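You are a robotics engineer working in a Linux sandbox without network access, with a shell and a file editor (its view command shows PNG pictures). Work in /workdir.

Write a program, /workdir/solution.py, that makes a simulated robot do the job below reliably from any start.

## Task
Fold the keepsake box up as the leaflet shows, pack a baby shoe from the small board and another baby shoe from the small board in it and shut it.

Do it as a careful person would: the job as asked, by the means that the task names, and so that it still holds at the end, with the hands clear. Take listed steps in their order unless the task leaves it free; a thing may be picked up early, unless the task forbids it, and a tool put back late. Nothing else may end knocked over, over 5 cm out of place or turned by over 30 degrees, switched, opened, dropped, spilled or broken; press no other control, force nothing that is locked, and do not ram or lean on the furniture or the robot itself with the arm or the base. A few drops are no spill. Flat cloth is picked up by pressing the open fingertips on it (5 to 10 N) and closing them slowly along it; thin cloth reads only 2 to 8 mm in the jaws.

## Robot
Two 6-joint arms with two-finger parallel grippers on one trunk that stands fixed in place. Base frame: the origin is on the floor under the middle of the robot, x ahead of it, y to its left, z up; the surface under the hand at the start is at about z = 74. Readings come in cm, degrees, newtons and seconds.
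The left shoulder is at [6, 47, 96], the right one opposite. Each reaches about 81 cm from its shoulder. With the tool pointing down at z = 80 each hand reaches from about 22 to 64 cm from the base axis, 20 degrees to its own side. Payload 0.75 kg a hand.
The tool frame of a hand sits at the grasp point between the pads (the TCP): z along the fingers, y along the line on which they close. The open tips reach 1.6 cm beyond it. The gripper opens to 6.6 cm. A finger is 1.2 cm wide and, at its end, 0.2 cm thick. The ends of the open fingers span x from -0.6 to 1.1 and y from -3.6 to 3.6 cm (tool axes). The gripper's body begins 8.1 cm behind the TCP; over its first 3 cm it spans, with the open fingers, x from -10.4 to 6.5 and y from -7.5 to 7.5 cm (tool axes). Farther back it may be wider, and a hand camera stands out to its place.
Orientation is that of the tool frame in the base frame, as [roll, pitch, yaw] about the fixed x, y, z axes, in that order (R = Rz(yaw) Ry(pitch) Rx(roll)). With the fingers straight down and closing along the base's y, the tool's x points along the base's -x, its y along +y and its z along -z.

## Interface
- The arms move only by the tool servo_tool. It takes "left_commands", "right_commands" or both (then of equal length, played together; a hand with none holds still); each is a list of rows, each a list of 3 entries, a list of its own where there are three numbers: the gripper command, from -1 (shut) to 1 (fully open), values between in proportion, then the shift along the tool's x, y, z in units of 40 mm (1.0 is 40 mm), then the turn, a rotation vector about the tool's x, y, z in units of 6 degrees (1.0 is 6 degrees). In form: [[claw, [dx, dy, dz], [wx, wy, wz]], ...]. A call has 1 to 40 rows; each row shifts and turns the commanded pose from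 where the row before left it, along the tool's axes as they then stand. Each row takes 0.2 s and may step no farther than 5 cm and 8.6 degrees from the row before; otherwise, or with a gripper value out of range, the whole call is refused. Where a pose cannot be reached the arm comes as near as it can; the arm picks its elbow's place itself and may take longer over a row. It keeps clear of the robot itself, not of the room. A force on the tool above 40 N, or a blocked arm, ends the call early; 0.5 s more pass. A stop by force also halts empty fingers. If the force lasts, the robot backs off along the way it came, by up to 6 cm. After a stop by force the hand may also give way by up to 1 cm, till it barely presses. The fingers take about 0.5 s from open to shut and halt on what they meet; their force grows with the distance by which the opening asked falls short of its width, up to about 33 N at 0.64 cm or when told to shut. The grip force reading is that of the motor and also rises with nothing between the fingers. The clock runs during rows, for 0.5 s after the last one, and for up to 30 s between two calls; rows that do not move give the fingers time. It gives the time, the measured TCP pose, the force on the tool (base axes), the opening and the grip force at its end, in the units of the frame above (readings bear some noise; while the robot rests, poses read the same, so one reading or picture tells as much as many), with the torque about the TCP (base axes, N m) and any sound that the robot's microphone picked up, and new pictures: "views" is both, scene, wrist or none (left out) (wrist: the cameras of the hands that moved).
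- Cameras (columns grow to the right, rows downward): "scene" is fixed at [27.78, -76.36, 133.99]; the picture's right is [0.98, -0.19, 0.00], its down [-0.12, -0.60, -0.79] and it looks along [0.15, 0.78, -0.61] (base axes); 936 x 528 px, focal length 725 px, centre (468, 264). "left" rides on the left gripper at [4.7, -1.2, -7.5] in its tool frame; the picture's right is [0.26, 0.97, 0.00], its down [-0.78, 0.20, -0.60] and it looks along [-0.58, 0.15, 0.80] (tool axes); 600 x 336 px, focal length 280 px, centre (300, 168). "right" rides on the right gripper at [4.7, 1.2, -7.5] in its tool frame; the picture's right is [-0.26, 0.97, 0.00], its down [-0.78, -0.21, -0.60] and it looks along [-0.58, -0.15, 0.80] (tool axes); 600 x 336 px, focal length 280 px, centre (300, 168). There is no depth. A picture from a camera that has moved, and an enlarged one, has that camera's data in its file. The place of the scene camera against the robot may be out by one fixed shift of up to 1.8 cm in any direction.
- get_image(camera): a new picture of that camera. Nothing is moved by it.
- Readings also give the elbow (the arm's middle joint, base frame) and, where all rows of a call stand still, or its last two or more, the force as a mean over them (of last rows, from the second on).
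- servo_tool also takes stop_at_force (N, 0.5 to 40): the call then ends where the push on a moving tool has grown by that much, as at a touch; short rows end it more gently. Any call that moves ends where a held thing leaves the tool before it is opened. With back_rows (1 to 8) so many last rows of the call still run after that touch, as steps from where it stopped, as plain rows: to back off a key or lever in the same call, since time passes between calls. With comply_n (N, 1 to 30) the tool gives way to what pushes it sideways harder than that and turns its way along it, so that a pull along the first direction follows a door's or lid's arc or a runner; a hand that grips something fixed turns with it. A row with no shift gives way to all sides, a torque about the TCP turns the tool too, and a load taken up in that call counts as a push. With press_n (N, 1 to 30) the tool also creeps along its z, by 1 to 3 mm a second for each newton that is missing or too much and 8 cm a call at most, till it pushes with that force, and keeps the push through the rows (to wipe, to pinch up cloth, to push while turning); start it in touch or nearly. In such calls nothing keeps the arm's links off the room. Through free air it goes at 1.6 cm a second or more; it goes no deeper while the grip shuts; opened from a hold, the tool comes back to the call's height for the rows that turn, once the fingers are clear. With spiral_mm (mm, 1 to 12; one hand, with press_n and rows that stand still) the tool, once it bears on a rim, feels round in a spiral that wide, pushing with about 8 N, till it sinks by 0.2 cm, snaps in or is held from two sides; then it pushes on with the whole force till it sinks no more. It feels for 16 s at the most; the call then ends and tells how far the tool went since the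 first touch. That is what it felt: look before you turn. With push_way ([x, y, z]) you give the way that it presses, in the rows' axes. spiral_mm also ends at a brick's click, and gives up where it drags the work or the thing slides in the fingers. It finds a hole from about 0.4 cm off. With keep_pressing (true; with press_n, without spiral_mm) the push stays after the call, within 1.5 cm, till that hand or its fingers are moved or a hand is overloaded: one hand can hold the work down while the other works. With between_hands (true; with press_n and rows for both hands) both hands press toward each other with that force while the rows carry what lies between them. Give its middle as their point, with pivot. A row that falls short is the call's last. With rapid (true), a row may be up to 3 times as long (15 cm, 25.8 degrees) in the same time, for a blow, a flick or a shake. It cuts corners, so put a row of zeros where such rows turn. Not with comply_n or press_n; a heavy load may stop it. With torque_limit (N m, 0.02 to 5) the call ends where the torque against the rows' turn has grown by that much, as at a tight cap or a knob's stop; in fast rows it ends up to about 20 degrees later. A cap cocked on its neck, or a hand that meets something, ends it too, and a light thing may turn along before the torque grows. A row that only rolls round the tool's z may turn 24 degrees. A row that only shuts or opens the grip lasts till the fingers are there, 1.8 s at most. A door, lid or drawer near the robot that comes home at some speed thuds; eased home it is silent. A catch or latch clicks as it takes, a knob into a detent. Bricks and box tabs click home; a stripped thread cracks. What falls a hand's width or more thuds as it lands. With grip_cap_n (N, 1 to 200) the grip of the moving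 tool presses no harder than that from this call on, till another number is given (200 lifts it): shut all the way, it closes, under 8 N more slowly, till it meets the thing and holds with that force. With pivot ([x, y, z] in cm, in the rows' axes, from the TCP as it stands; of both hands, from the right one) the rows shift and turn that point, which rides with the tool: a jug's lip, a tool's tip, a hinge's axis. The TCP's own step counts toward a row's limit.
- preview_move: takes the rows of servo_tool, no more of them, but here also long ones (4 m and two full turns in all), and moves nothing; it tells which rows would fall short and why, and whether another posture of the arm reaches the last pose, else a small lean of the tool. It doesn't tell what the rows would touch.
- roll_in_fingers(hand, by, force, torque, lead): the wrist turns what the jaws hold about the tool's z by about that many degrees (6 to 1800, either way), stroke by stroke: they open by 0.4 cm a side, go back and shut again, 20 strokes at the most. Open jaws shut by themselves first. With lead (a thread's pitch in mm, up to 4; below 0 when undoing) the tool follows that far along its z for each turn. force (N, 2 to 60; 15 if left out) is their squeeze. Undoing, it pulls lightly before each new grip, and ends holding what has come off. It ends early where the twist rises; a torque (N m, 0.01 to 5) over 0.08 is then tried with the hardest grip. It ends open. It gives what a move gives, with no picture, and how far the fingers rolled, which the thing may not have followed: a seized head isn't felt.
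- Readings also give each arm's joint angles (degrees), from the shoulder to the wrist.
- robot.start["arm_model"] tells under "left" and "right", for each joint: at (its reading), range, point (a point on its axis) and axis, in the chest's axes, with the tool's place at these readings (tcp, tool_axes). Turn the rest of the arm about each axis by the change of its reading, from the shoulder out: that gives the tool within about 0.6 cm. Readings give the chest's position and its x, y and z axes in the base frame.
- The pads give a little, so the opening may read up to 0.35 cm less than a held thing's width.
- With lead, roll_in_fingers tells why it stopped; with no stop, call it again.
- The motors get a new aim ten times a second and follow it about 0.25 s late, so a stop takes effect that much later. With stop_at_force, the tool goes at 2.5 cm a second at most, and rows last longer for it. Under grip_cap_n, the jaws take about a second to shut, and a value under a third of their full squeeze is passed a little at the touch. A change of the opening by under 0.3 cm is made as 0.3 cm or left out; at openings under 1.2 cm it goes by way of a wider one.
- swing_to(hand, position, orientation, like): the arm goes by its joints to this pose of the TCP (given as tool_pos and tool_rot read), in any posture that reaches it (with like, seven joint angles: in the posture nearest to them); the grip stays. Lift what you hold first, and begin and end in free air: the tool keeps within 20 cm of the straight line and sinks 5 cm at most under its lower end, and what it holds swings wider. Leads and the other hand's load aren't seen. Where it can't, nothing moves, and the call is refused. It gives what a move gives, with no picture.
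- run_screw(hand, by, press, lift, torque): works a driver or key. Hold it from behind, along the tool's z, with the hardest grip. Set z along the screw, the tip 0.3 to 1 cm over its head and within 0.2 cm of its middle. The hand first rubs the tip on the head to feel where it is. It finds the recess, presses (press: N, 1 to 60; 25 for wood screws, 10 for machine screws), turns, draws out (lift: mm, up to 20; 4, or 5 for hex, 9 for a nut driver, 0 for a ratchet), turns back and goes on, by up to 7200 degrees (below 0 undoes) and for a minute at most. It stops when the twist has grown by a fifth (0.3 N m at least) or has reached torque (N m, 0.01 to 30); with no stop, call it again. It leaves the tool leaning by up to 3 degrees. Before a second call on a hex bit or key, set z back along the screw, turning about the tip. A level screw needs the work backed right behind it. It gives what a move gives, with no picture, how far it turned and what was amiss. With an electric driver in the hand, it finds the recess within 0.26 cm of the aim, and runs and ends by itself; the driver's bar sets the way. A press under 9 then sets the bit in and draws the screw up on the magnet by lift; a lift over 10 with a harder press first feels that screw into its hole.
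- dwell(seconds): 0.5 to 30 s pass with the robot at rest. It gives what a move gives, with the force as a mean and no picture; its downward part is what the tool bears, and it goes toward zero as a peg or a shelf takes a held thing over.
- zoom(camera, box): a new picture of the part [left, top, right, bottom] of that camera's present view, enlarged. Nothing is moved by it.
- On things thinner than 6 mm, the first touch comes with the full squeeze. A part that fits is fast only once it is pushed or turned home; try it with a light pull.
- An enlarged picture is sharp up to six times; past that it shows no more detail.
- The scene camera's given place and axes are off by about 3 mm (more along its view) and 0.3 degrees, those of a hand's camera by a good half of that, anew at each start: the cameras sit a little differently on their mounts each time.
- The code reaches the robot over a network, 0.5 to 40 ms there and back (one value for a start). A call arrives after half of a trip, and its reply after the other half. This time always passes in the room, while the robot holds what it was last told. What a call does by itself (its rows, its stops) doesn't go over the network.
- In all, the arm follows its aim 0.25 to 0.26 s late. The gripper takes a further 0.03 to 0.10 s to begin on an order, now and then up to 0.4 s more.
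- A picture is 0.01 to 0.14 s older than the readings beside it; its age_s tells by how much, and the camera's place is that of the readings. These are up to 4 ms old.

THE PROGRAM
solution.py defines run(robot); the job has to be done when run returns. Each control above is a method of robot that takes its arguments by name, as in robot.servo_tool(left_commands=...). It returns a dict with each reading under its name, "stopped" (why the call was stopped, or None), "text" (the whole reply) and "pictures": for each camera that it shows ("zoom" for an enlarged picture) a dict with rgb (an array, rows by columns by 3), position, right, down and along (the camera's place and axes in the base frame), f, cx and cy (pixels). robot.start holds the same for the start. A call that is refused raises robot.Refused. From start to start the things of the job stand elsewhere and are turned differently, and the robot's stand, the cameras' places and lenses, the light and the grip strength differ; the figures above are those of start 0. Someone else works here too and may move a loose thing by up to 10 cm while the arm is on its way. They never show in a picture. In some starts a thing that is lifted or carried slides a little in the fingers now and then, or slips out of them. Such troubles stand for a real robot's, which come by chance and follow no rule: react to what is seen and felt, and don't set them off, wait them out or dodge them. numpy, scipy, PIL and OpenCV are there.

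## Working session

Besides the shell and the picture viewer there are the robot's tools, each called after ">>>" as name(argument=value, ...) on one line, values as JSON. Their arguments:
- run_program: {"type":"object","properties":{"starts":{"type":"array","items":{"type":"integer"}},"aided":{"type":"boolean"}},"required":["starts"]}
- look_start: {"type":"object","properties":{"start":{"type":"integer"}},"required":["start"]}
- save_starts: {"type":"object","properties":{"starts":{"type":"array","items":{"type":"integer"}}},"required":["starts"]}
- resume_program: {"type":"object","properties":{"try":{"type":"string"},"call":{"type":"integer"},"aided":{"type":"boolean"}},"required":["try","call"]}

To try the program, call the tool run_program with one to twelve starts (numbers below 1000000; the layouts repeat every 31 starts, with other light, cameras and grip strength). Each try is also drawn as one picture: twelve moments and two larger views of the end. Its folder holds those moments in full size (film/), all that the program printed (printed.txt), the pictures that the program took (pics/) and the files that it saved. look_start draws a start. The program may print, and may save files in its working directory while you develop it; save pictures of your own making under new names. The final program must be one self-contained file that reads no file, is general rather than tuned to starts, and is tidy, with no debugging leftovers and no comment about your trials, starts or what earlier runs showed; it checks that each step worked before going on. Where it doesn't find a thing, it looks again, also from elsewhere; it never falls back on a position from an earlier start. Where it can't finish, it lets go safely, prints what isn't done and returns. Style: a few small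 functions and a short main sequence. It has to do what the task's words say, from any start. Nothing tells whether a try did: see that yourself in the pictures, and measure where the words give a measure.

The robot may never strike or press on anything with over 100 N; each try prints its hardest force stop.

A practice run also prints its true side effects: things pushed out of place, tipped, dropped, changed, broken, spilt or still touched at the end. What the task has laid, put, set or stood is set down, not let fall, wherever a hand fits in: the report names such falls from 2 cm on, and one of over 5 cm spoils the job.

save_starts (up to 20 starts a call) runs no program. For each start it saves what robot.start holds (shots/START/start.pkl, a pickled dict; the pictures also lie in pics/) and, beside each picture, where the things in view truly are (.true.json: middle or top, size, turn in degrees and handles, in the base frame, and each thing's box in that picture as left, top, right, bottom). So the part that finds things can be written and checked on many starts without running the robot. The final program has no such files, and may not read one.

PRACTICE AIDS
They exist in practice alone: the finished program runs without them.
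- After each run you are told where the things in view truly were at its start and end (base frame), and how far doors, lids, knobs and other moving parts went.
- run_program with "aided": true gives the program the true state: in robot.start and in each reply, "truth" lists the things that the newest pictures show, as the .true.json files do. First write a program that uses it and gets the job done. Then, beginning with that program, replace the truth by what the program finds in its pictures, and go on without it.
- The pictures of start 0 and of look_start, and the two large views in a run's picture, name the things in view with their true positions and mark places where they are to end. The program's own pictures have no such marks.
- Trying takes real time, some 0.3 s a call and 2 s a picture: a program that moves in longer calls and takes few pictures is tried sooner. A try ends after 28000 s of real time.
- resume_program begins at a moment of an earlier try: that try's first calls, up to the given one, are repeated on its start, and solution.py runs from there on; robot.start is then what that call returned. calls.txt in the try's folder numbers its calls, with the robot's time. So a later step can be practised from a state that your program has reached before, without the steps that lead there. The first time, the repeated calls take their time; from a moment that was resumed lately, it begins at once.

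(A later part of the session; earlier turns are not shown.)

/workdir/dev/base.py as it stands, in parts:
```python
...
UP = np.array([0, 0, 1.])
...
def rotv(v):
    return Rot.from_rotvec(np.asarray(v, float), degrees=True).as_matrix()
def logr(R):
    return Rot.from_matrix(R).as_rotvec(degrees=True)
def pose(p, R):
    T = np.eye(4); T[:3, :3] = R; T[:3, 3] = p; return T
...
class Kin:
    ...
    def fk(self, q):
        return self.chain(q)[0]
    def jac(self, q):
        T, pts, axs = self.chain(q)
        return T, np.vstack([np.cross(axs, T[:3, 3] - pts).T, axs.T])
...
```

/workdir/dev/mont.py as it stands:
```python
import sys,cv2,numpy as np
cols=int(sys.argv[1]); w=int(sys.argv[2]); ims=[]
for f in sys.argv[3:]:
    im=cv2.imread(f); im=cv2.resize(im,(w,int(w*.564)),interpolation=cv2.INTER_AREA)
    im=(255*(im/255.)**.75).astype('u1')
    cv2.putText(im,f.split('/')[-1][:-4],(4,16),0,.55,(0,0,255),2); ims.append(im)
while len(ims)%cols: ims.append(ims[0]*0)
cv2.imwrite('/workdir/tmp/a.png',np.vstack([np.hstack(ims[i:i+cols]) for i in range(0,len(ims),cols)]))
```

>>> run_program(starts=[0,4], aided=true)

```text
start 0: the program ran to its end; ended at 223 s after 164 calls; force stops 0; side effects: none; picture: runs/006_start0/film.png
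truly, at the start (base frame, cm): keepsake box middle [41.0, -1.6, 74.1], turned -171.0 degrees; baby shoe middle [44.2, 27.9, 76.2], turned -68.0 degrees; keepsake box inside top [41.0, -1.8, 74.3], turned -171.0 degrees; baby shoe middle [30.9, 23.5, 76.2], turned -73.0 degrees; keepsake box right side middle [30.2, -3.4, 74.1], turned to -0.0 degrees (shut 90.0, open 0.0); keepsake box right back ear middle [32.0, -14.0, 74.1], turned to 0.0 degrees (shut 90.0, open 0.0); keepsake box back wall middle [42.8, -12.4, 74.1], turned to -0.0 degrees (shut 90.0, open 0.0); keepsake box right front ear middle [28.5, 7.2, 74.1], turned to -0.0 degrees (shut 90.0, open 0.0); keepsake box right lid wing middle [34.9, -24.6, 74.1], turned to 0.0 degrees (shut 90.0, open 0.0); keepsake box lid middle [44.5, -22.6, 74.1], turned to 0.0 degrees (shut 90.0, open 0.0); keepsake box front wall middle [39.2, 9.2, 74.1], turned to -0.0 degrees (shut 90.0, open 0.0); keepsake box left side middle [51.8, 0.2, 74.1], turned to -0.0 degrees (shut 90.0, open 0.0); keepsake box left back ear middle [53.5, -10.4, 74.1], turned to 0.0 degrees (shut 90.0, open 0.0); keepsake box wall top middle [38.7, 12.2, 74.1], turned to -0.0 degrees (shut 90.0, open 0.0); small board middle [37.5, 25.8, 74.2], turned -71.0 degrees; keepsake box inner wall middle [38.2, 15.2, 74.1], turned to -0.0 degrees (shut 90.0, open 0.0)
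truly, at the end (base frame, cm): keepsake box middle [41.0, -1.6, 74.1], turned -171.0 degrees; baby shoe middle [44.2, 27.9, 76.2], turned -68.0 degrees; baby shoe middle [30.9, 23.5, 76.2], turned -73.0 degrees; keepsake box right lid wing middle [34.9, -24.6, 74.1], turned to 0.0 degrees (shut 90.0, open 0.0); small board middle [37.5, 25.8, 74.2], turned -71.0 degrees; keepsake box lid flap middle [46.1, -32.4, 74.1], turned to 0.0 degrees (shut 90.0, open 0.0); keepsake box lid middle [44.5, -22.6, 74.1], turned to 0.0 degrees (shut 90.0, open 0.0); keepsake box right back ear middle [32.0, -14.0, 74.1], turned to 0.0 degrees (shut 90.0, open 0.0); black power plug middle [36.5, -69.3, 75.8], turned 0.0 degrees; keepsake box inner wall middle [38.2, 15.2, 74.1], turned to -0.0 degrees (shut 90.0, open 0.0); keepsake box back wall middle [42.8, -12.4, 74.1], turned to -0.0 degrees (shut 90.0, open 0.0); keepsake box front wall middle [39.2, 9.2, 74.1], turned to -0.0 degrees (shut 90.0, open 0.0); keepsake box left lid wing middle [54.2, -21.3, 74.1], turned to 0.0 degrees (shut 90.0, open 0.0)
truly, parts that move: keepsake box right side turns from 90 (shut) to 0 (open) degrees: -0 at the start, -0 to -0 on the way, -0 at the end; keepsake box right back ear turns from 90 (shut) to 0 (open) degrees: 0 at the start, 0 to 0 on the way, 0 at the end; keepsake box back wall turns from 90 (shut) to 0 (open) degrees: -0 at the start, -0 to -0 on the way, -0 at the end; keepsake box right front ear turns from 90 (shut) to 0 (open) degrees: -0 at the start, -0 to -0 on the way, -0 at the end; keepsake box right lid wing turns from 90 (shut) to 0 (open) degrees: 0 at the start, 0 to 0 on the way, 0 at the end; keepsake box lid turns from 90 (shut) to 0 (open) degrees: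 0 at the start, 0 to 0 on the way, 0 at the end; keepsake box front wall turns from 90 (shut) to 0 (open) degrees: -0 at the start, -0 to -0 on the way, -0 at the end; keepsake box left side turns from 90 (shut) to 0 (open) degrees: -0 at the start, -0 to -0 on the way, -0 at the end

start 4: the program ran to its end; ended at 209 s after 164 calls; force stops 0; side effects: none; picture: runs/006_start4/film.png
truly, at the start (base frame, cm): keepsake box middle [44.6, -1.7, 74.1], turned 179.0 degrees; baby shoe middle [49.6, 30.5, 76.2], turned 64.0 degrees; keepsake box inside top [44.6, -1.9, 74.3], turned 179.0 degrees; baby shoe middle [36.8, 36.2, 76.2], turned 69.0 degrees; keepsake box right side middle [33.6, -1.5, 74.1], turned to -0.0 degrees (shut 90.0, open 0.0); keepsake box right back ear middle [33.5, -12.3, 74.1], turned to 0.0 degrees (shut 90.0, open 0.0); keepsake box back wall middle [44.4, -12.6, 74.1], turned to -0.0 degrees (shut 90.0, open 0.0); keepsake box right front ear middle [33.8, 9.2, 74.1], turned to -0.0 degrees (shut 90.0, open 0.0); keepsake box right lid wing middle [34.4, -23.2, 74.1], turned to 0.0 degrees (shut 90.0, open 0.0); keepsake box front wall middle [44.7, 9.2, 74.1], turned to -0.0 degrees (shut 90.0, open 0.0); keepsake box lid middle [44.3, -23.0, 74.1], turned to 0.0 degrees (shut 90.0, open 0.0); small board middle [43.2, 33.3, 74.2], turned 66.0 degrees; keepsake box wall top middle [44.8, 12.3, 74.1], turned to -0.0 degrees (shut 90.0, open 0.0); keepsake box left side middle [55.5, -1.8, 74.1], turned to -0.0 degrees (shut 90.0, open 0.0); keepsake box left back ear middle [55.3, -12.6, 74.1], turned to 0.0 degrees (shut 90.0, open 0.0); keepsake box inner wall middle [44.8, 15.4, 74.1], turned to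 -0.0 degrees (shut 90.0, open 0.0)
truly, at the end (base frame, cm): keepsake box middle [44.6, -1.7, 74.1], turned 179.0 degrees; keepsake box inside top [44.6, -1.9, 74.3], turned 179.0 degrees; keepsake box right lid wing middle [34.4, -23.2, 74.1], turned to 0.0 degrees (shut 90.0, open 0.0); keepsake box lid flap middle [44.1, -32.9, 74.1], turned to 0.0 degrees (shut 90.0, open 0.0); red network plug middle [41.3, -59.6, 75.8], turned 0.0 degrees; keepsake box lid middle [44.3, -23.0, 74.1], turned to 0.0 degrees (shut 90.0, open 0.0); keepsake box right back ear middle [33.5, -12.3, 74.1], turned to 0.0 degrees (shut 90.0, open 0.0); keepsake box inner wall middle [44.8, 15.4, 74.1], turned to -0.0 degrees (shut 90.0, open 0.0); keepsake box right front ear middle [33.8, 9.2, 74.1], turned to -0.0 degrees (shut 90.0, open 0.0); keepsake box left lid wing middle [54.1, -23.5, 74.1], turned to 0.0 degrees (shut 90.0, open 0.0); keepsake box back wall middle [44.4, -12.6, 74.1], turned to -0.0 degrees (shut 90.0, open 0.0); keepsake box front wall middle [44.7, 9.2, 74.1], turned to -0.0 degrees (shut 90.0, open 0.0)
truly, parts that move: keepsake box right side turns from 90 (shut) to 0 (open) degrees: -0 at the start, -0 to -0 on the way, -0 at the end; keepsake box right back ear turns from 90 (shut) to 0 (open) degrees: 0 at the start, 0 to 0 on the way, 0 at the end; keepsake box back wall turns from 90 (shut) to 0 (open) degrees: -0 at the start, -0 to -0 on the way, -0 at the end; keepsake box right front ear turns from 90 (shut) to 0 (open) degrees: -0 at the start, -0 to -0 on the way, -0 at the end; keepsake box right lid wing turns from 90 (shut) to 0 (open) degrees: 0 at the start, 0 to 0 on the way, 0 at the end; keepsake box front wall turns from 90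 (shut) to 0 (open) degrees: -0 at the start, -0 to -0 on the way, -0 at the end; keepsake box lid turns from 90 (shut) to 0 (open) degrees: 0 at the start, 0 to 0 on the way, 0 at the end; keepsake box wall top turns from 90 (shut) to 0 (open) degrees: -0 at the start, -0 to -0 on the way, -0 at the end
```

```bash
cd /workdir; ls runs; cat > tmp/fr.py <<'E'
import sys; sys.path.insert(0,'dev')
from base import *
import glob
for f in sorted(glob.glob('runs/*/d.pkl')):
    D=pickle.load(open(f,'rb'))
    for side in ('left','right'):
        K=Kin(D['start'],side); X=[];Y=[]
        for l in D['log']:
            if l['side']!=side: continue
            T,J=K.jac(l['q']); tau=-(J[:3].T@np.array(l['F'])/100+J[3:].T@np.array(l['M']))
            X.append(l['qc']-l['qm']);Y.append(tau)
        X=np.array(X);Y=np.array(Y)
        print(f,side)
        for j in range(6):
            k=np.polyfit(X[:,j],Y[:,j],1)
            print(j,'lag pct',np.percentile(X[:,j],[5,25,50,75,95]),'Nm/deg',np.round(k,3),'res',np.round(np.std(Y[:,j]-np.polyval(k,X[:,j])),3))
E
python3 tmp/fr.py
```

```text
003_start0
004_start0
005_start0
006_start0
006_start4
runs/006_start0/d.pkl left
0 lag pct [-0.27 -0.13  0.02  0.17  0.29] Nm/deg [-0.14  0.02] res 0.277
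1 lag pct [-1.5  -1.   -0.41  0.12  0.29] Nm/deg [-0.05 -0.18] res 0.286
2 lag pct [-1.21 -0.79 -0.31  0.06  0.5 ] Nm/deg [1.02 0.25] res 0.736
3 lag pct [0.51 0.79 0.89 1.17 1.63] Nm/deg [ 0.03 -0.02] res 0.069
4 lag pct [-0.49 -0.29  0.11  0.39  0.58] Nm/deg [ 0.2  -0.11] res 0.715
5 lag pct [-1.23 -0.62 -0.31 -0.08  0.3 ] Nm/deg [0.03 0.01] res 0.038
runs/006_start0/d.pkl right
0 lag pct [-0.31  0.05  0.87  1.46  2.25] Nm/deg [-0.01  0.07] res 0.231
1 lag pct [-2.98 -0.05  0.59  3.62  5.2 ] Nm/deg [-0.04 -0.04] res 0.254
2 lag pct [-8.21 -5.76 -4.04 -0.42  5.14] Nm/deg [ 0.04 -0.08] res 0.715
3 lag pct [-7.41 -4.69 -3.74 -0.37  0.53] Nm/deg [-0. -0.] res 0.087
4 lag pct [-2.18  0.02  0.97  3.94  4.69] Nm/deg [-0.01 -0.16] res 0.519
5 lag pct [-1.15  0.52  2.87  5.15  7.22] Nm/deg [-0.  0.] res 0.038
runs/006_start4/d.pkl left
0 lag pct [-0.33 -0.27 -0.09  0.15  0.35] Nm/deg [-0.04 -0.02] res 0.252
1 lag pct [-1.57 -1.02 -0.25  0.01  0.31] Nm/deg [ 0.05 -0.1 ] res 0.304
2 lag pct [-0.62 -0.34  0.27  0.59  0.92] Nm/deg [ 1.17 -0.38] res 0.606
3 lag pct [0.29 0.46 0.76 1.02 1.25] Nm/deg [-0.06  0.06] res 0.08
4 lag pct [-0.87 -0.61 -0.42 -0.17  0.06] Nm/deg [-0.24 -0.27] res 0.619
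5 lag pct [-1.21 -0.59 -0.24  0.1   0.64] Nm/deg [0.02 0.  ] res 0.035
runs/006_start4/d.pkl right
0 lag pct [-0.25 -0.13 -0.07  0.2   0.35] Nm/deg [-0.7 -0.1] res 0.229
1 lag pct [-1.1  -0.82 -0.28  0.11  0.49] Nm/deg [-0.1  -0.35] res 0.208
2 lag pct [-0.53 -0.13  0.33  0.68  1.51] Nm/deg [ 0.68 -0.6 ] res 0.812
3 lag pct [-0.54 -0.29 -0.    0.15  0.28] Nm/deg [-0.08  0.01] res 0.1
4 lag pct [-1.   -0.58 -0.46 -0.25 -0.06] Nm/deg [ 0.42 -0.06] res 0.73
5 lag pct [-0.72 -0.31 -0.16  0.08  0.38] Nm/deg [0.04 0.  ] res 0.025
```

```bash
cd /workdir; cat > tmp/fr.py <<'E'
import sys; sys.path.insert(0,'dev')
from base import *
import glob
for f,side in (('runs/006_start0/d.pkl','right'),('runs/006_start4/d.pkl','left')):
    D=pickle.load(open(f,'rb'))
    K=Kin(D['start'],side)
    for l in D['log'][:64]:
        if l['side']!=side: continue
        T,J=K.jac(l['q']); tau=-(J[:3].T@np.array(l['F'])/100+J[3:].T@np.array(l['M']))
        C=K.fk(l['qc']); M=K.fk(l['qm'])
        if l['j']==0: print(np.round(l['q']).astype(int),C[:3,3]-M[:3,3],logr(C[:3,:3]@M[:3,:3].T),l['qc']-l['qm'],tau,l['M'])
E
python3 tmp/fr.py; d=runs/006_start0/pics; python3 dev/mont.py 4 450 $(ls $d/*right.png | sed -n 2,9p) $(ls $d/*left.png | sed -n 2,9p)
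```

```text
[ 56  15 106 -40  45 -59] [ 0.04  0.24 -0.09] [-0.44  0.11  0.93] [ 0.06  0.37 -0.42  0.23 -0.06 -1.15] [ 0.36 -0.09 -0.73 -0.15 -0.42 -0.08] [0.05, -0.01, -0.06]
[ 47  42  48   0  86 -95] [ 0.05  0.01 -0.2 ] [-0.25  0.22  0.24] [-0.04  0.49 -0.52  0.01  0.36 -0.28] [-0.   -0.37 -1.24 -0.01 -1.08 -0.04] [-0.01, -0.01, -0.04]
[ 76  20  94 -29  67 -56] [-0.19  0.09  0.49] [ 0.26  0.11 -0.1 ] [ 0.21 -0.41 -0.42  0.32  0.63 -0.11] [-0.11 -0.01  0.87  0.09  0.6  -0.01] [-0.02, 0.06, -0.03]
[ 53  21 113  50  21 -69] [-0.05 -0.22 -0.63] [-0.76  0.6  -0.35] [-0.06  0.66  0.07 -0.58  0.01  0.85] [-0.09  0.6   0.43 -0.    0.06  0.05] [-0.01, -0.05, 0.03]
[ 45  28  73  -6  76 -45] [ 0.29  0.13 -0.21] [-0.36 -0.01  0.24] [-0.03  0.86 -1.02 -0.25  0.38 -0.26] [ 0.04 -0.36 -1.11 -0.12 -0.7  -0.04] [0.07, 0.01, -0.03]
[41 52 28  8 98 96] [ 0.23 -0.1  -0.23] [-0.51 -0.1  -0.66] [-0.06  0.85 -1.24 -0.46  0.58  0.6 ] [ 0.07 -0.38 -0.85  0.11 -0.93  0.05] [-0.02, -0.04, 0.05]
[ 62  -8 136 -46  32  44] [0.92 1.21 0.3 ] [-3.43 -2.06 -0.3 ] [ 1.57  3.6  -4.31 -2.01  4.54  0.59] [-0.04 -0.02  0.67  0.08  0.28 -0.04] [0.0, -0.01, -0.05]
[ 13  29  96  44  75 -50] [1.64 0.56 1.15] [-3.84 -2.53 -0.9 ] [ 1.54 -0.47 -4.21 -3.79 -0.66  5.55] [-0.38 -0.09 -0.75  0.22 -0.45 -0.03] [-0.09, -0.01, -0.01]
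[ 41   4 119 -16  26 -67] [0.91 1.18 1.08] [-3.33 -2.74 -0.78] [ 2.79  1.74 -4.25 -9.32  4.43  8.5 ] [0.08 0.06 0.73 0.09 0.33 0.02] [-0.05, 0.0, 0.0]
[ 65   6 114 -10  45  79] [ 1.24  1.5  -0.46] [-3.15 -1.84 -0.95] [ 0.88  4.77 -5.7  -3.92  3.63  3.22] [ 0.07 -0.12 -0.55  0.03 -0.33  0.02] [-0.05, -0.01, 0.01]
[  21   30   95   30   57 -101] [1.55 0.17 1.08] [-3.77 -2.5  -0.68] [ 1.28  0.04 -3.88 -5.85  0.75  5.91] [-0.21 -0.17 -0.92  0.04 -0.54 -0.06] [0.02, 0.0, -0.07]
[ 63  27  89  -2  48 132] [ 1.47  1.09 -0.9 ] [-3.18 -1.95 -1.14] [ 0.45  4.73 -6.54 -4.31  3.93  3.27] [ 0.09 -0.   -0.5   0.04 -0.37  0.03] [-0.04, 0.03, 0.03]
[55 29 70  8 74 -3] [ 1.6   1.29 -0.51] [-3.35 -2.25 -1.05] [ 0.86  5.72 -9.12 -4.17  4.61  2.91] [-0.14 -0.38 -1.09 -0.05 -0.72 -0.02] [0.05, 0.03, -0.02]
[37 36 77 12 63 43] [1.83 0.6  0.54] [-3.47 -2.41 -1.68] [ 0.96  2.96 -6.94 -5.18  3.46  5.11] [-0.04 -0.23 -1.01  0.14 -0.67  0.05] [-0.01, -0.04, 0.04]
[ 28  25  89  27  82 -91] [0.92 0.91 1.3 ] [-3.63 -2.96 -0.58] [ 2.18  0.17 -4.47 -4.    1.31  5.35] [ 0.42 -0.06  0.82 -0.01  0.65 -0.01] [-0.02, -0.01, -0.01]
[ 72  53  44 -36  99 -17] [ 1.48  1.05 -0.87] [-3.32 -2.59 -1.27] [ -0.29  11.46 -18.94  -4.67   8.47  -5.27] [ 0.63 -0.48 -1.17 -0.17 -1.04  0.04] [0.04, 0.05, 0.05]
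[ 41  56  33  22  81 -70] [-0.13 -0.36  0.24] [-1.19 -0.17 -0.48] [ 0.08 -0.43  0.66  0.92 -0.9  -0.82] [-0.35 -0.75 -1.34  0.11 -1.25 -0.05] [0.04, -0.04, 0.07]
[ 64   8 113 -14  38 -61] [-0.35 -0.17  0.38] [-1.19  0.16  0.09] [ 0.3  -0.79  0.47  0.58 -0.66  0.25] [-0.03 -0.11  0.82  0.05  0.46  0.01] [0.07, 0.04, 0.0]
[ 53  38  68 -18  60 -64] [ 0.21 -0.17  0.18] [-0.67 -0.1   0.24] [-0.17  0.1  -0.49  0.31 -0.2   0.05] [ 0.2  -0.2  -1.06 -0.08 -0.76 -0.02] [-0.04, -0.02, 0.01]
[ 42  27  86  35  62 -17] [-0.02  0.06  0.93] [-1.39 -0.18  0.69] [-0.32 -1.4   0.87  1.17 -0.42 -0.37] [ 0.27 -0.07  0.83 -0.03  0.61  0.06] [0.04, -0.01, -0.08]
[ 62  27  89 -37  34 -44] [-0.38 -0.22  1.06] [-1.29 -0.22 -0.77] [ 0.24 -1.4   0.53  0.57 -0.7  -0.53] [-0.21 -0.15  0.7  -0.01  0.4  -0.07] [0.04, 0.05, 0.1]
[ 35  23  97  40  34 -94] [0.02 0.07 0.8 ] [-0.83 -0.37 -0.13] [-0.28 -0.91  0.19  0.92  0.34 -0.86] [-0.03 -0.26  0.65 -0.06  0.43  0.03] [0.01, -0.06, 0.01]
[ 35  24  87  20  48 -49] [ 0.32 -0.05  0.16] [-0.64  0.05  0.38] [-0.33  0.23 -0.53  0.67  0.02 -0.2 ] [-0.17 -0.18 -1.02  0.03 -0.62 -0.01] [-0.05, -0.01, 0.01]
[ 38  24  99  22  48 -83] [-0.27 -0.23  0.73] [-0.73 -0.58 -0.46] [ 0.33 -1.15  0.48  0.37 -0.14 -0.39] [ 0.45 -0.07  0.81 -0.03  0.59 -0.04] [-0.04, 0.01, 0.04]
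[40 35 65 36 73 92] [-0.12 -0.36  0.42] [-0.87  0.38  0.36] [ 0.13 -0.1  -0.26  0.89 -0.11  0.33] [-0.35 -0.2  -0.67  0.14 -0.54  0.07] [0.01, -0.04, -0.06]
[ 67  -7 139 -60  32  43] [-0.43 -0.12  0.13] [-1.01  0.41 -0.29] [ 0.45 -0.73  0.48  0.27 -0.6   0.47] [-0.12 -0.11  0.63  0.13  0.26  0.02] [0.03, 0.0, 0.0]
[ 45  16 100  -4  35 -21] [ 0.29 -0.19  0.01] [-0.42 -0.13  0.1 ] [-0.17  0.41 -0.52  0.35 -0.29 -0.23] [-0.06 -0.03 -0.89 -0.04 -0.5   0.  ] [-0.03, -0.01, -0.01]
[ 26  44  62  40  78 -43] [ 0.09 -0.17  0.03] [-0.74  0.26  0.71] [-0.1   0.03  0.23  0.91 -0.51  0.06] [-0.51 -0.19 -1.    0.18 -0.87  0.04] [-0.01, -0.04, -0.02]
[ 67  32  77 -34  50  82] [ 0.05 -0.34  0.34] [-1.14  0.21  0.14] [-0.09 -0.04 -0.53  0.54 -0.41  0.13] [ 0.48 -0.05 -0.92 -0.08 -0.65  0.01] [-0.03, 0.03, -0.04]
[56 45 59 -9 49 59] [-0.1  -0.27  0.44] [-0.9   0.28 -0.24] [-0.03 -0.27 -0.23  1.02 -0.16 -0.54] [ 0.05 -0.43 -1.24 -0.07 -0.86 -0.04] [-0.03, -0.02, 0.04]
[ 65  38  72 -10  45 -44] [-0.37 -0.42  1.53] [-1.99 -0.03 -0.47] [ 0.21 -1.61  0.33  1.1  -0.61 -0.58] [ 0.02 -0.24  0.65 -0.03  0.56 -0.07] [-0.04, 0.02, 0.06]
[ 52  43  58  -3  67 -82] [ 0.2 -0.1  0.2] [-0.95  0.05 -0.12] [-0.33 -0.18  0.03  0.77 -0.58 -0.59] [ 0.05 -0.47 -1.29 -0.02 -0.94 -0.02] [-0.02, -0.02, 0.02]
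```

View /workdir/tmp/a.png

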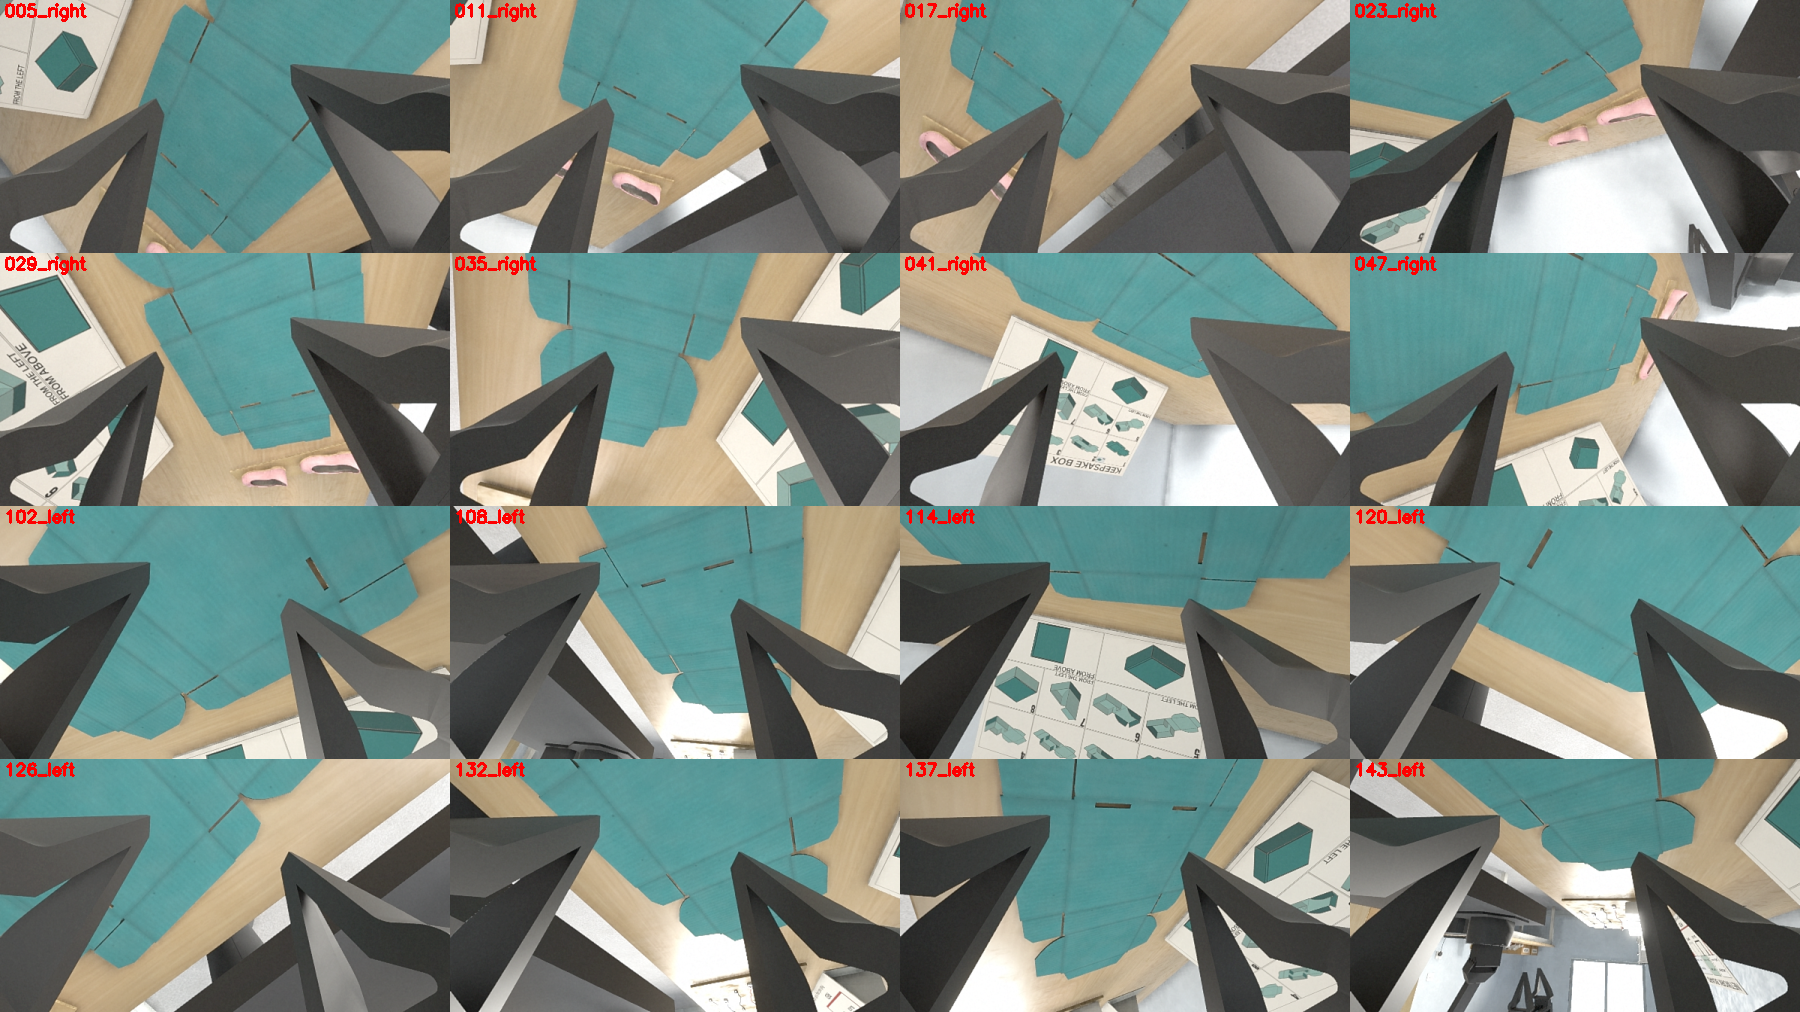

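```bash
cd /workdir; cat > dev/fit0.py <<'E'
import sys; sys.path.insert(0,'/workdir/dev')
from base import *
from scipy.ndimage import map_coordinates
HALF=[(0,19.78),(2.8,19.78),(2.9,20.05),(6.05,20.05),(6.15,19.78),(7.57,19.78),(7.9,14.3),(7.9,13.66),(8.28,13.66),(8.28,8.0),(8.48,8.0),(8.48,13.75),(12.4,13.75),(13.45,11.9),(13.45,7.9),(13.65,7.9),
(13.65,-7.9),(13.45,-7.9),(13.45,-11.9),(12.4,-13.75),(8.48,-13.75),(8.48,-8),(8.28,-8),(8.28,-13.66),(7.85,-13.66),(7.85,-14.2),(9.0,-14.4),(10.3,-15.7),(11.5,-17.3),(12.45,-19.2),(12.45,-26.3),(7.9,-28.1),(7.9,-28.95),(7.4,-28.95),(6.1,-33.5),(0,-33.5)]
def outline(half=HALF,step=.5):
    P=np.array(half+[(-u,v) for u,v in half[::-1]],float); pts=[];nr=[]
    for a,b in zip(P[:-1],P[1:]):
        L=np.linalg.norm(b-a)
        if L<1.5 or (abs(a[0]-b[0])<.01 and 8.2<abs(a[0])<8.5): continue
        t=(b-a)/L
        for s in np.linspace(.4,L-.4,max(2,int(L/step))): pts.append([*(a+t*s),0]); nr.append([-t[1],t[0],0])
    return np.array(pts),np.array(nr)
def campose(c):
    R=Rot.from_matrix(np.column_stack([c['right'],c['down'],c['along']])).as_matrix(); return pose(c['position'],R)
def proj(C,c,P):
    Q=(P-C[:3,3])@C[:3,:3]; z=np.maximum(Q[...,2],1e-3)
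    return np.stack([Q[...,0]/z*c['f']+c['cx'],Q[...,1]/z*c['f']+c['cy']],-1),Q[...,2]
def feats(c):
    im=cv2.GaussianBlur(c['rgb'].astype('f4'),(0,0),.6); s=im.sum(2)+30
    return (im[...,1]-im[...,0])/s,(im[...,0]-im[...,2])/s
def samp(im,xy): return map_coordinates(im,[xy[...,1]-.5,xy[...,0]-.5],order=1,cval=np.nan)
def match(c,F,C,P,N,rad):
    x,d=proj(C,c,P); n=proj(C,c,P+.1*N)[0]-x
    t=proj(C,c,P+.1*np.cross(N,UP))[0]-x; t/=np.linalg.norm(t,axis=1)[:,None]+1e-9
    m=np.stack([-t[:,1],t[:,0]],1); m*=np.sign((m*n).sum(1))[:,None]
    s=np.arange(-rad-4,rad+4.1,.5); X=x[:,None]+s[None,:,None]*m[:,None]
    g=samp(F[0],X); w=samp(F[1],X)
    inn=g[:,2:-14]; out=g[:,14:-2]; ok=(inn>.07)&(out<.02)&(w[:,16:]>.05)
    gr=np.where(ok,g[:,7:-9]-g[:,9:-7],0); gr=np.nan_to_num(gr)
    sc=gr*np.exp(-.5*(s[8:-8]/rad)**2); k=sc.argmax(1); i=np.arange(len(P))
    good=(gr[i,k]>.02)&(d>2)
    return x+s[8:-8][k][:,None]*m,m,good
def fitcam(c,P,N,C0,rads=(40,30,20,14,10,6,4,3,3),sig=(1.,4.)):
    F=feats(c); C=C0.copy(); 
    for rad in rads:
        y,m,good=match(c,F,C,P,N,rad)
        for it in range(3):
            def res(C): return ((proj(C,c,P[good])[0]-y[good])*m[good]).sum(1)
            r=res(C); J=np.stack([(res(mv(C,np.eye(6)[i]*.01))-r)/.01 for i in range(6)],1)
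            sg=max(.5,rad/4); w=1/(1+(r/sg)**2)/sg**2/4
            pr=np.r_[C[:3,3]-C0[:3,3],logr(C[:3,:3]@C0[:3,:3].T)]; W=np.diag([1/sig[0]**2]*3+[1/sig[1]**2]*3)
            H=J.T@(J*w[:,None])+W
            C=mv(C,-np.linalg.solve(H,J.T@(w*r)+W@pr))
    return C,r,H,(y[good],m[good],P[good])
def mv(C,d): return pose(C[:3,3]+d[:3],rotv(d[3:])@C[:3,:3])
if __name__=='__main__':
    import glob
    for f in sorted(glob.glob('runs/006*/d.pkl')):
        D=pickle.load(open(f,'rb')); B=pose([*D['box']['centre'][:2],74.3],rotv([0,0,D['box']['yaw']+180]))
        P,N=outline(); P=P@B[:3,:3].T+B[:3,3]; N=N@B[:3,:3].T; ims=[]; acc=0;cnt=0
        for p in D['pics']:
            c=p['c']; C0=campose(c); C,r,H,mt=fitcam(c,P,N,C0)
            Tt=C@np.linalg.inv(C0)@p['T']; sd=np.sqrt(np.diag(np.linalg.inv(H)))
            p['C']=C;p['H']=H;p['mt']=mt;p['ok']=np.median(abs(r))<.5 and len(r)>40
            print(p['side'][0],np.round(p['q']).astype(int),len(r),round(np.median(abs(r)),2),'dcam',C[:3,3]-C0[:3,3],'dtcp',Tt[:3,3]-p['T'][:3,3],'rot',logr(C[:3,:3]@C0[:3,:3].T),'tool',logr(p['T'][:3,:3].T@Tt[:3,:3]),'sd',sd[:3].max().round(2))
            if p['ok'] and sd[:3].max()<.15:
                V,U=np.meshgrid(np.arange(22,-36,-1/30),np.arange(15,-15,-1/30)); Q=np.stack([U,V,0*U],-1)@B[:3,:3].T+B[:3,3]
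                x,d=proj(C,c,Q); x=(x-.5).astype('f4'); w=cv2.remap(c['rgb'],x[...,0],x[...,1],cv2.INTER_CUBIC).astype('f4')
                m=((w.max(2)-w.min(2))>35)&(d>1); wt=m/np.maximum(d,5)**4; acc=acc+w*wt[...,None]; cnt=cnt+wt
        pickle.dump(D,open(f[:-5]+'e.pkl','wb'))
    o=(acc/(cnt[...,None]+1e-12)).clip(0,255).astype('u1')[...,::-1].copy()
    for u,v in HALF:
        for s in (1,-1): cv2.circle(o,(int((22-v)*30),int((15-s*u)*30)),2,(0,0,255),-1)
    cv2.imwrite('tmp/a.png',o)
E
python3 dev/fit0.py | sed -n '1,12p;17,26p;33,42p;49,58p'
```

```text
r [ 56  15 106 -40  45 -59] 123 0.02 dcam [-0.08 -0.79  0.07] dtcp [-0.19 -0.93 -0.02] rot [-1.03  0.88 -0.15] tool [-1.28 -0.09 -0.44] sd 0.21
r [ 47  42  48   0  86 -95] 116 0.05 dcam [ 0.46 -0.71  0.06] dtcp [ 0.09 -0.68  0.21] rot [0.84 1.96 1.64] tool [-0.52 -2.16 -1.51] sd 0.29
r [ 76  20  94 -29  67 -56] 103 0.0 dcam [ 0.46 -0.76  0.12] dtcp [ 0.14 -0.91  0.05] rot [-1.05  1.96  0.48] tool [-1.68 -1.13 -1.04] sd 0.29
r [ 53  21 113  50  21 -69] 90 0.02 dcam [ 0.12 -0.45 -0.13] dtcp [ 0.07 -0.37  0.02] rot [ 0.98 -0.28  0.45] tool [-0.21 -1.   -0.45] sd 0.44
r [ 45  28  73  -6  76 -45] 139 0.02 dcam [ 0.45 -0.63  0.34] dtcp [ 0.03 -0.52  0.3 ] rot [0.51 2.46 1.4 ] tool [-2.39 -0.7  -1.43] sd 0.29
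r [41 52 28  8 98 96] 139 0.46 dcam [ 0.09 -0.15  0.48] dtcp [0.01 0.   0.4 ] rot [0.73 1.52 2.11] tool [ 1.08  1.53 -1.95] sd 0.3
r [ 62  -8 136 -46  32  44] 145 0.01 dcam [-0.14 -0.49  0.03] dtcp [-0.14 -0.61 -0.12] rot [-1.36  0.39 -0.3 ] tool [ 0.45  1.32 -0.41] sd 0.22
r [ 13  29  96  44  75 -50] 129 0.03 dcam [ 0.04 -0.55  0.1 ] dtcp [ 0.06 -0.27  0.5 ] rot [ 2.99 -0.94  0.52] tool [-1.78 -1.77 -1.95] sd 0.3
r [ 41   4 119 -16  26 -67] 162 0.02 dcam [-0.07 -0.71  0.21] dtcp [-0.15 -0.77  0.11] rot [-0.67  0.66  0.13] tool [-0.9   0.12 -0.26] sd 0.17
r [ 65   6 114 -10  45  79] 165 0.04 dcam [-0.23 -0.23  0.08] dtcp [-0.3  -0.23  0.02] rot [-0.58  0.66  0.6 ] tool [ 0.54  0.71 -0.58] sd 0.13
r [  21   30   95   30   57 -101] 153 0.02 dcam [ 0.07 -0.54  0.2 ] dtcp [-0.05 -0.4   0.45] rot [1.89 0.15 0.83] tool [-0.06 -1.85 -0.92] sd 0.09
r [ 63  27  89  -2  48 132] 111 0.02 dcam [0.4  0.4  0.52] dtcp [0.2  0.3  0.52] rot [-0.85  1.58  0.57] tool [ 1.86 -0.12 -0.31] sd 0.27
l [53 54 42  5 88  8] 122 0.03 dcam [ 0.28 -0.54 -0.03] dtcp [ 0.45 -0.53  0.03] rot [ 0.7  -1.62 -1.31] tool [-1.73 -0.56  1.24] sd 0.14
l [ 36  32  72  15  81 -81] 143 0.02 dcam [ 0.4  -0.72 -0.1 ] dtcp [ 0.45 -0.52 -0.3 ] rot [ 1.16 -2.03 -1.67] tool [-0.97  2.09  1.71] sd 0.16
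l [ 57  30  82 -11  48  54] 89 0.01 dcam [ 0.03 -0.65  0.29] dtcp [ 0.13 -0.83  0.46] rot [ 0.65 -1.45 -2.03] tool [-0.09 -0.94  2.4 ] sd 0.32
l [ 59  34  80 -11  59 -83] 73 0.05 dcam [-0.06 -1.13  0.26] dtcp [ 0.05 -1.06  0.2 ] rot [-0.01 -1.99 -2.56] tool [-1.48  1.35  2.55] sd 0.15
l [  63   38   61    0   56 -163] 93 0.01 dcam [-0.11 -0.75 -0.06] dtcp [-0.04 -0.7  -0.09] rot [-0.26 -0.59 -2.03] tool [-0.61  0.33  2.02] sd 0.75
l [ 50  36  70  10  66 -76] 122 0.03 dcam [ 0.06 -0.55  0.08] dtcp [ 0.13 -0.45 -0.03] rot [ 0.37 -2.52 -1.98] tool [-1.5   1.46  2.46] sd 0.16
l [ 68  23 104 -34  46  11] 193 0.01 dcam [ 0.03 -0.34  0.31] dtcp [-0.11 -0.69  0.49] rot [-0.36 -1.68 -3.55] tool [-1.19 -2.16  3.08] sd 0.15
l [ 38  49  51  37  72 -89] 122 0.45 dcam [-0.12 -0.48 -0.12] dtcp [-0.12 -0.37 -0.38] rot [ 1.13 -2.54 -1.08] tool [-0.7   2.08  2.02] sd 0.19
l [ 77  45  51 -35  86 -11] 163 0.46 dcam [-0.32 -0.48  0.46] dtcp [-0.22 -0.73  0.72] rot [-0.3  -2.52 -2.38] tool [-2.82 -1.45  1.43] sd 0.19
l [  70   37   69  -21   76 -153] 79 0.03 dcam [-0.85 -1.14  0.2 ] dtcp [-0.38 -1.07  0.15] rot [ 0.11 -2.19 -2.52] tool [1.46 2.15 2.09] sd 0.43
r [40 53 48 23 70  6] 59 0.02 dcam [ 0.22 -0.21 -0.25] dtcp [ 0.04 -0.51 -0.52] rot [-1.32  2.5  -1.89] tool [0.25 1.84 2.85] sd 0.63
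r [ 59  37  76  -1  56 138] 78 0.04 dcam [0.71 0.34 0.09] dtcp [0.38 0.12 0.17] rot [-1.3   0.61 -3.65] tool [ 0.39 -1.65  3.54] sd 0.63
r [ 57   8 105  10  43 101] 179 0.03 dcam [ 0.31  0.55 -0.54] dtcp [ 0.07  0.14 -0.56] rot [-1.72  1.19 -2.9 ] tool [ 1.34 -1.61  2.9 ] sd 0.12
r [45 18 98 15 42 67] 158 0.48 dcam [ 0.05  0.68 -0.43] dtcp [-0.18  0.27 -0.53] rot [-1.48  1.48 -2.62] tool [ 1.83 -0.71  2.72] sd 0.19
r [27 38 70 21 85 65] 86 0.05 dcam [ 0.19  0.52 -0.25] dtcp [-0.16  0.03 -0.1 ] rot [-3.33  1.63 -2.21] tool [ 2.37 -0.83  3.51] sd 0.43
r [40 53 49 33 71 98] 46 0.02 dcam [-0.45  0.32 -0.49] dtcp [-0.65 -0.09 -0.43] rot [-2.87  1.21 -1.93] tool [ 0.84 -2.19  2.8 ] sd 0.74
r [ 71  16 111 -33  41   1] 135 0.01 dcam [ 0.36 -0.04 -0.1 ] dtcp [ 0.73 -0.23 -0.  ] rot [ 0.69 -0.48 -3.39] tool [0.94 0.86 3.25] sd 0.39
r [ 34  40  69  13  64 -34] 94 0.01 dcam [ 0.17  0.15 -0.54] dtcp [ 0.2  -0.14 -0.75] rot [-1.17  1.82 -2.59] tool [-0.49  1.58  2.94] sd 0.23
r [ 50  30  88  -6  32 -24] 76 0.01 dcam [ 0.35 -0.03 -0.36] dtcp [ 0.47 -0.2  -0.5 ] rot [ 0.16  1.91 -2.37] tool [-0.8   1.    2.77] sd 0.44
r [  64   56   45  -40   87 -159] 99 0.39 dcam [ 0.67 -0.24  0.59] dtcp [ 0.52 -0.17  0.53] rot [ 0.74 -2.33 -4.39] tool [-1.66 -1.18  4.59] sd 0.2
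l [ 41  56  33  22  81 -70] 118 0.04 dcam [ 0.06 -0.54 -0.38] dtcp [ 0.21 -0.06 -1.04] rot [ 4.75 -3.75 -1.56] tool [-1.25  5.7   2.25] sd 0.15
l [ 64   8 113 -14  38 -61] 148 0.1 dcam [ 0.44 -0.58  0.66] dtcp [ 0.4  -0.23  0.34] rot [ 2.8  -4.19 -4.93] tool [-1.13  2.53  6.48] sd 0.22
l [ 53  38  68 -18  60 -64] 114 0.13 dcam [ 0.13 -1.12  0.56] dtcp [ 0.44 -0.68  0.34] rot [ 3.99 -4.45 -3.3 ] tool [-2.16  4.42  4.73] sd 0.22
l [ 42  27  86  35  62 -17] 146 0.02 dcam [-0.18 -0.04 -0.79] dtcp [-0.2   0.29 -1.09] rot [ 4.49 -3.29 -3.96] tool [-4.85  2.78  3.93] sd 0.18
l [ 62  27  89 -37  34 -44] 145 0.46 dcam [-0.09 -1.25  0.72] dtcp [-0.15 -1.08  0.5 ] rot [ 3.11 -4.52 -4.37] tool [-2.09  1.4   6.55] sd 0.22
l [ 35  23  97  40  34 -94] 128 0.01 dcam [-0.03 -0.42 -0.32] dtcp [-0.55 -0.29 -0.89] rot [ 4.4  -2.93 -4.73] tool [1.28 2.94 6.33] sd 0.19
l [ 35  24  87  20  48 -49] 132 0.01 dcam [ 0.27 -0.63 -0.2 ] dtcp [ 0.07 -0.43 -0.63] rot [ 5.01 -2.77 -3.63] tool [-1.91  3.85  5.24] sd 0.43
l [ 38  24  99  22  48 -83] 110 0.04 dcam [ 0.29 -0.84 -0.08] dtcp [-0.01 -0.34 -0.66] rot [ 4.5  -2.9  -4.96] tool [0.39 4.76 5.51] sd 0.19
l [40 35 65 36 73 92] 109 0.07 dcam [-0.14 -1.32 -1.21] dtcp [ 0.26 -0.47 -1.21] rot [ 5.24 -2.51 -2.49] tool [-1.85 -5.66  2.12] sd 0.39
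l [ 67  -7 139 -60  32  43] 176 0.03 dcam [ 0.65 -0.88  0.12] dtcp [ 0.26 -1.4   0.35] rot [ 2.2  -4.22 -5.94] tool [-1.67 -2.76  6.89] sd 0.24
```

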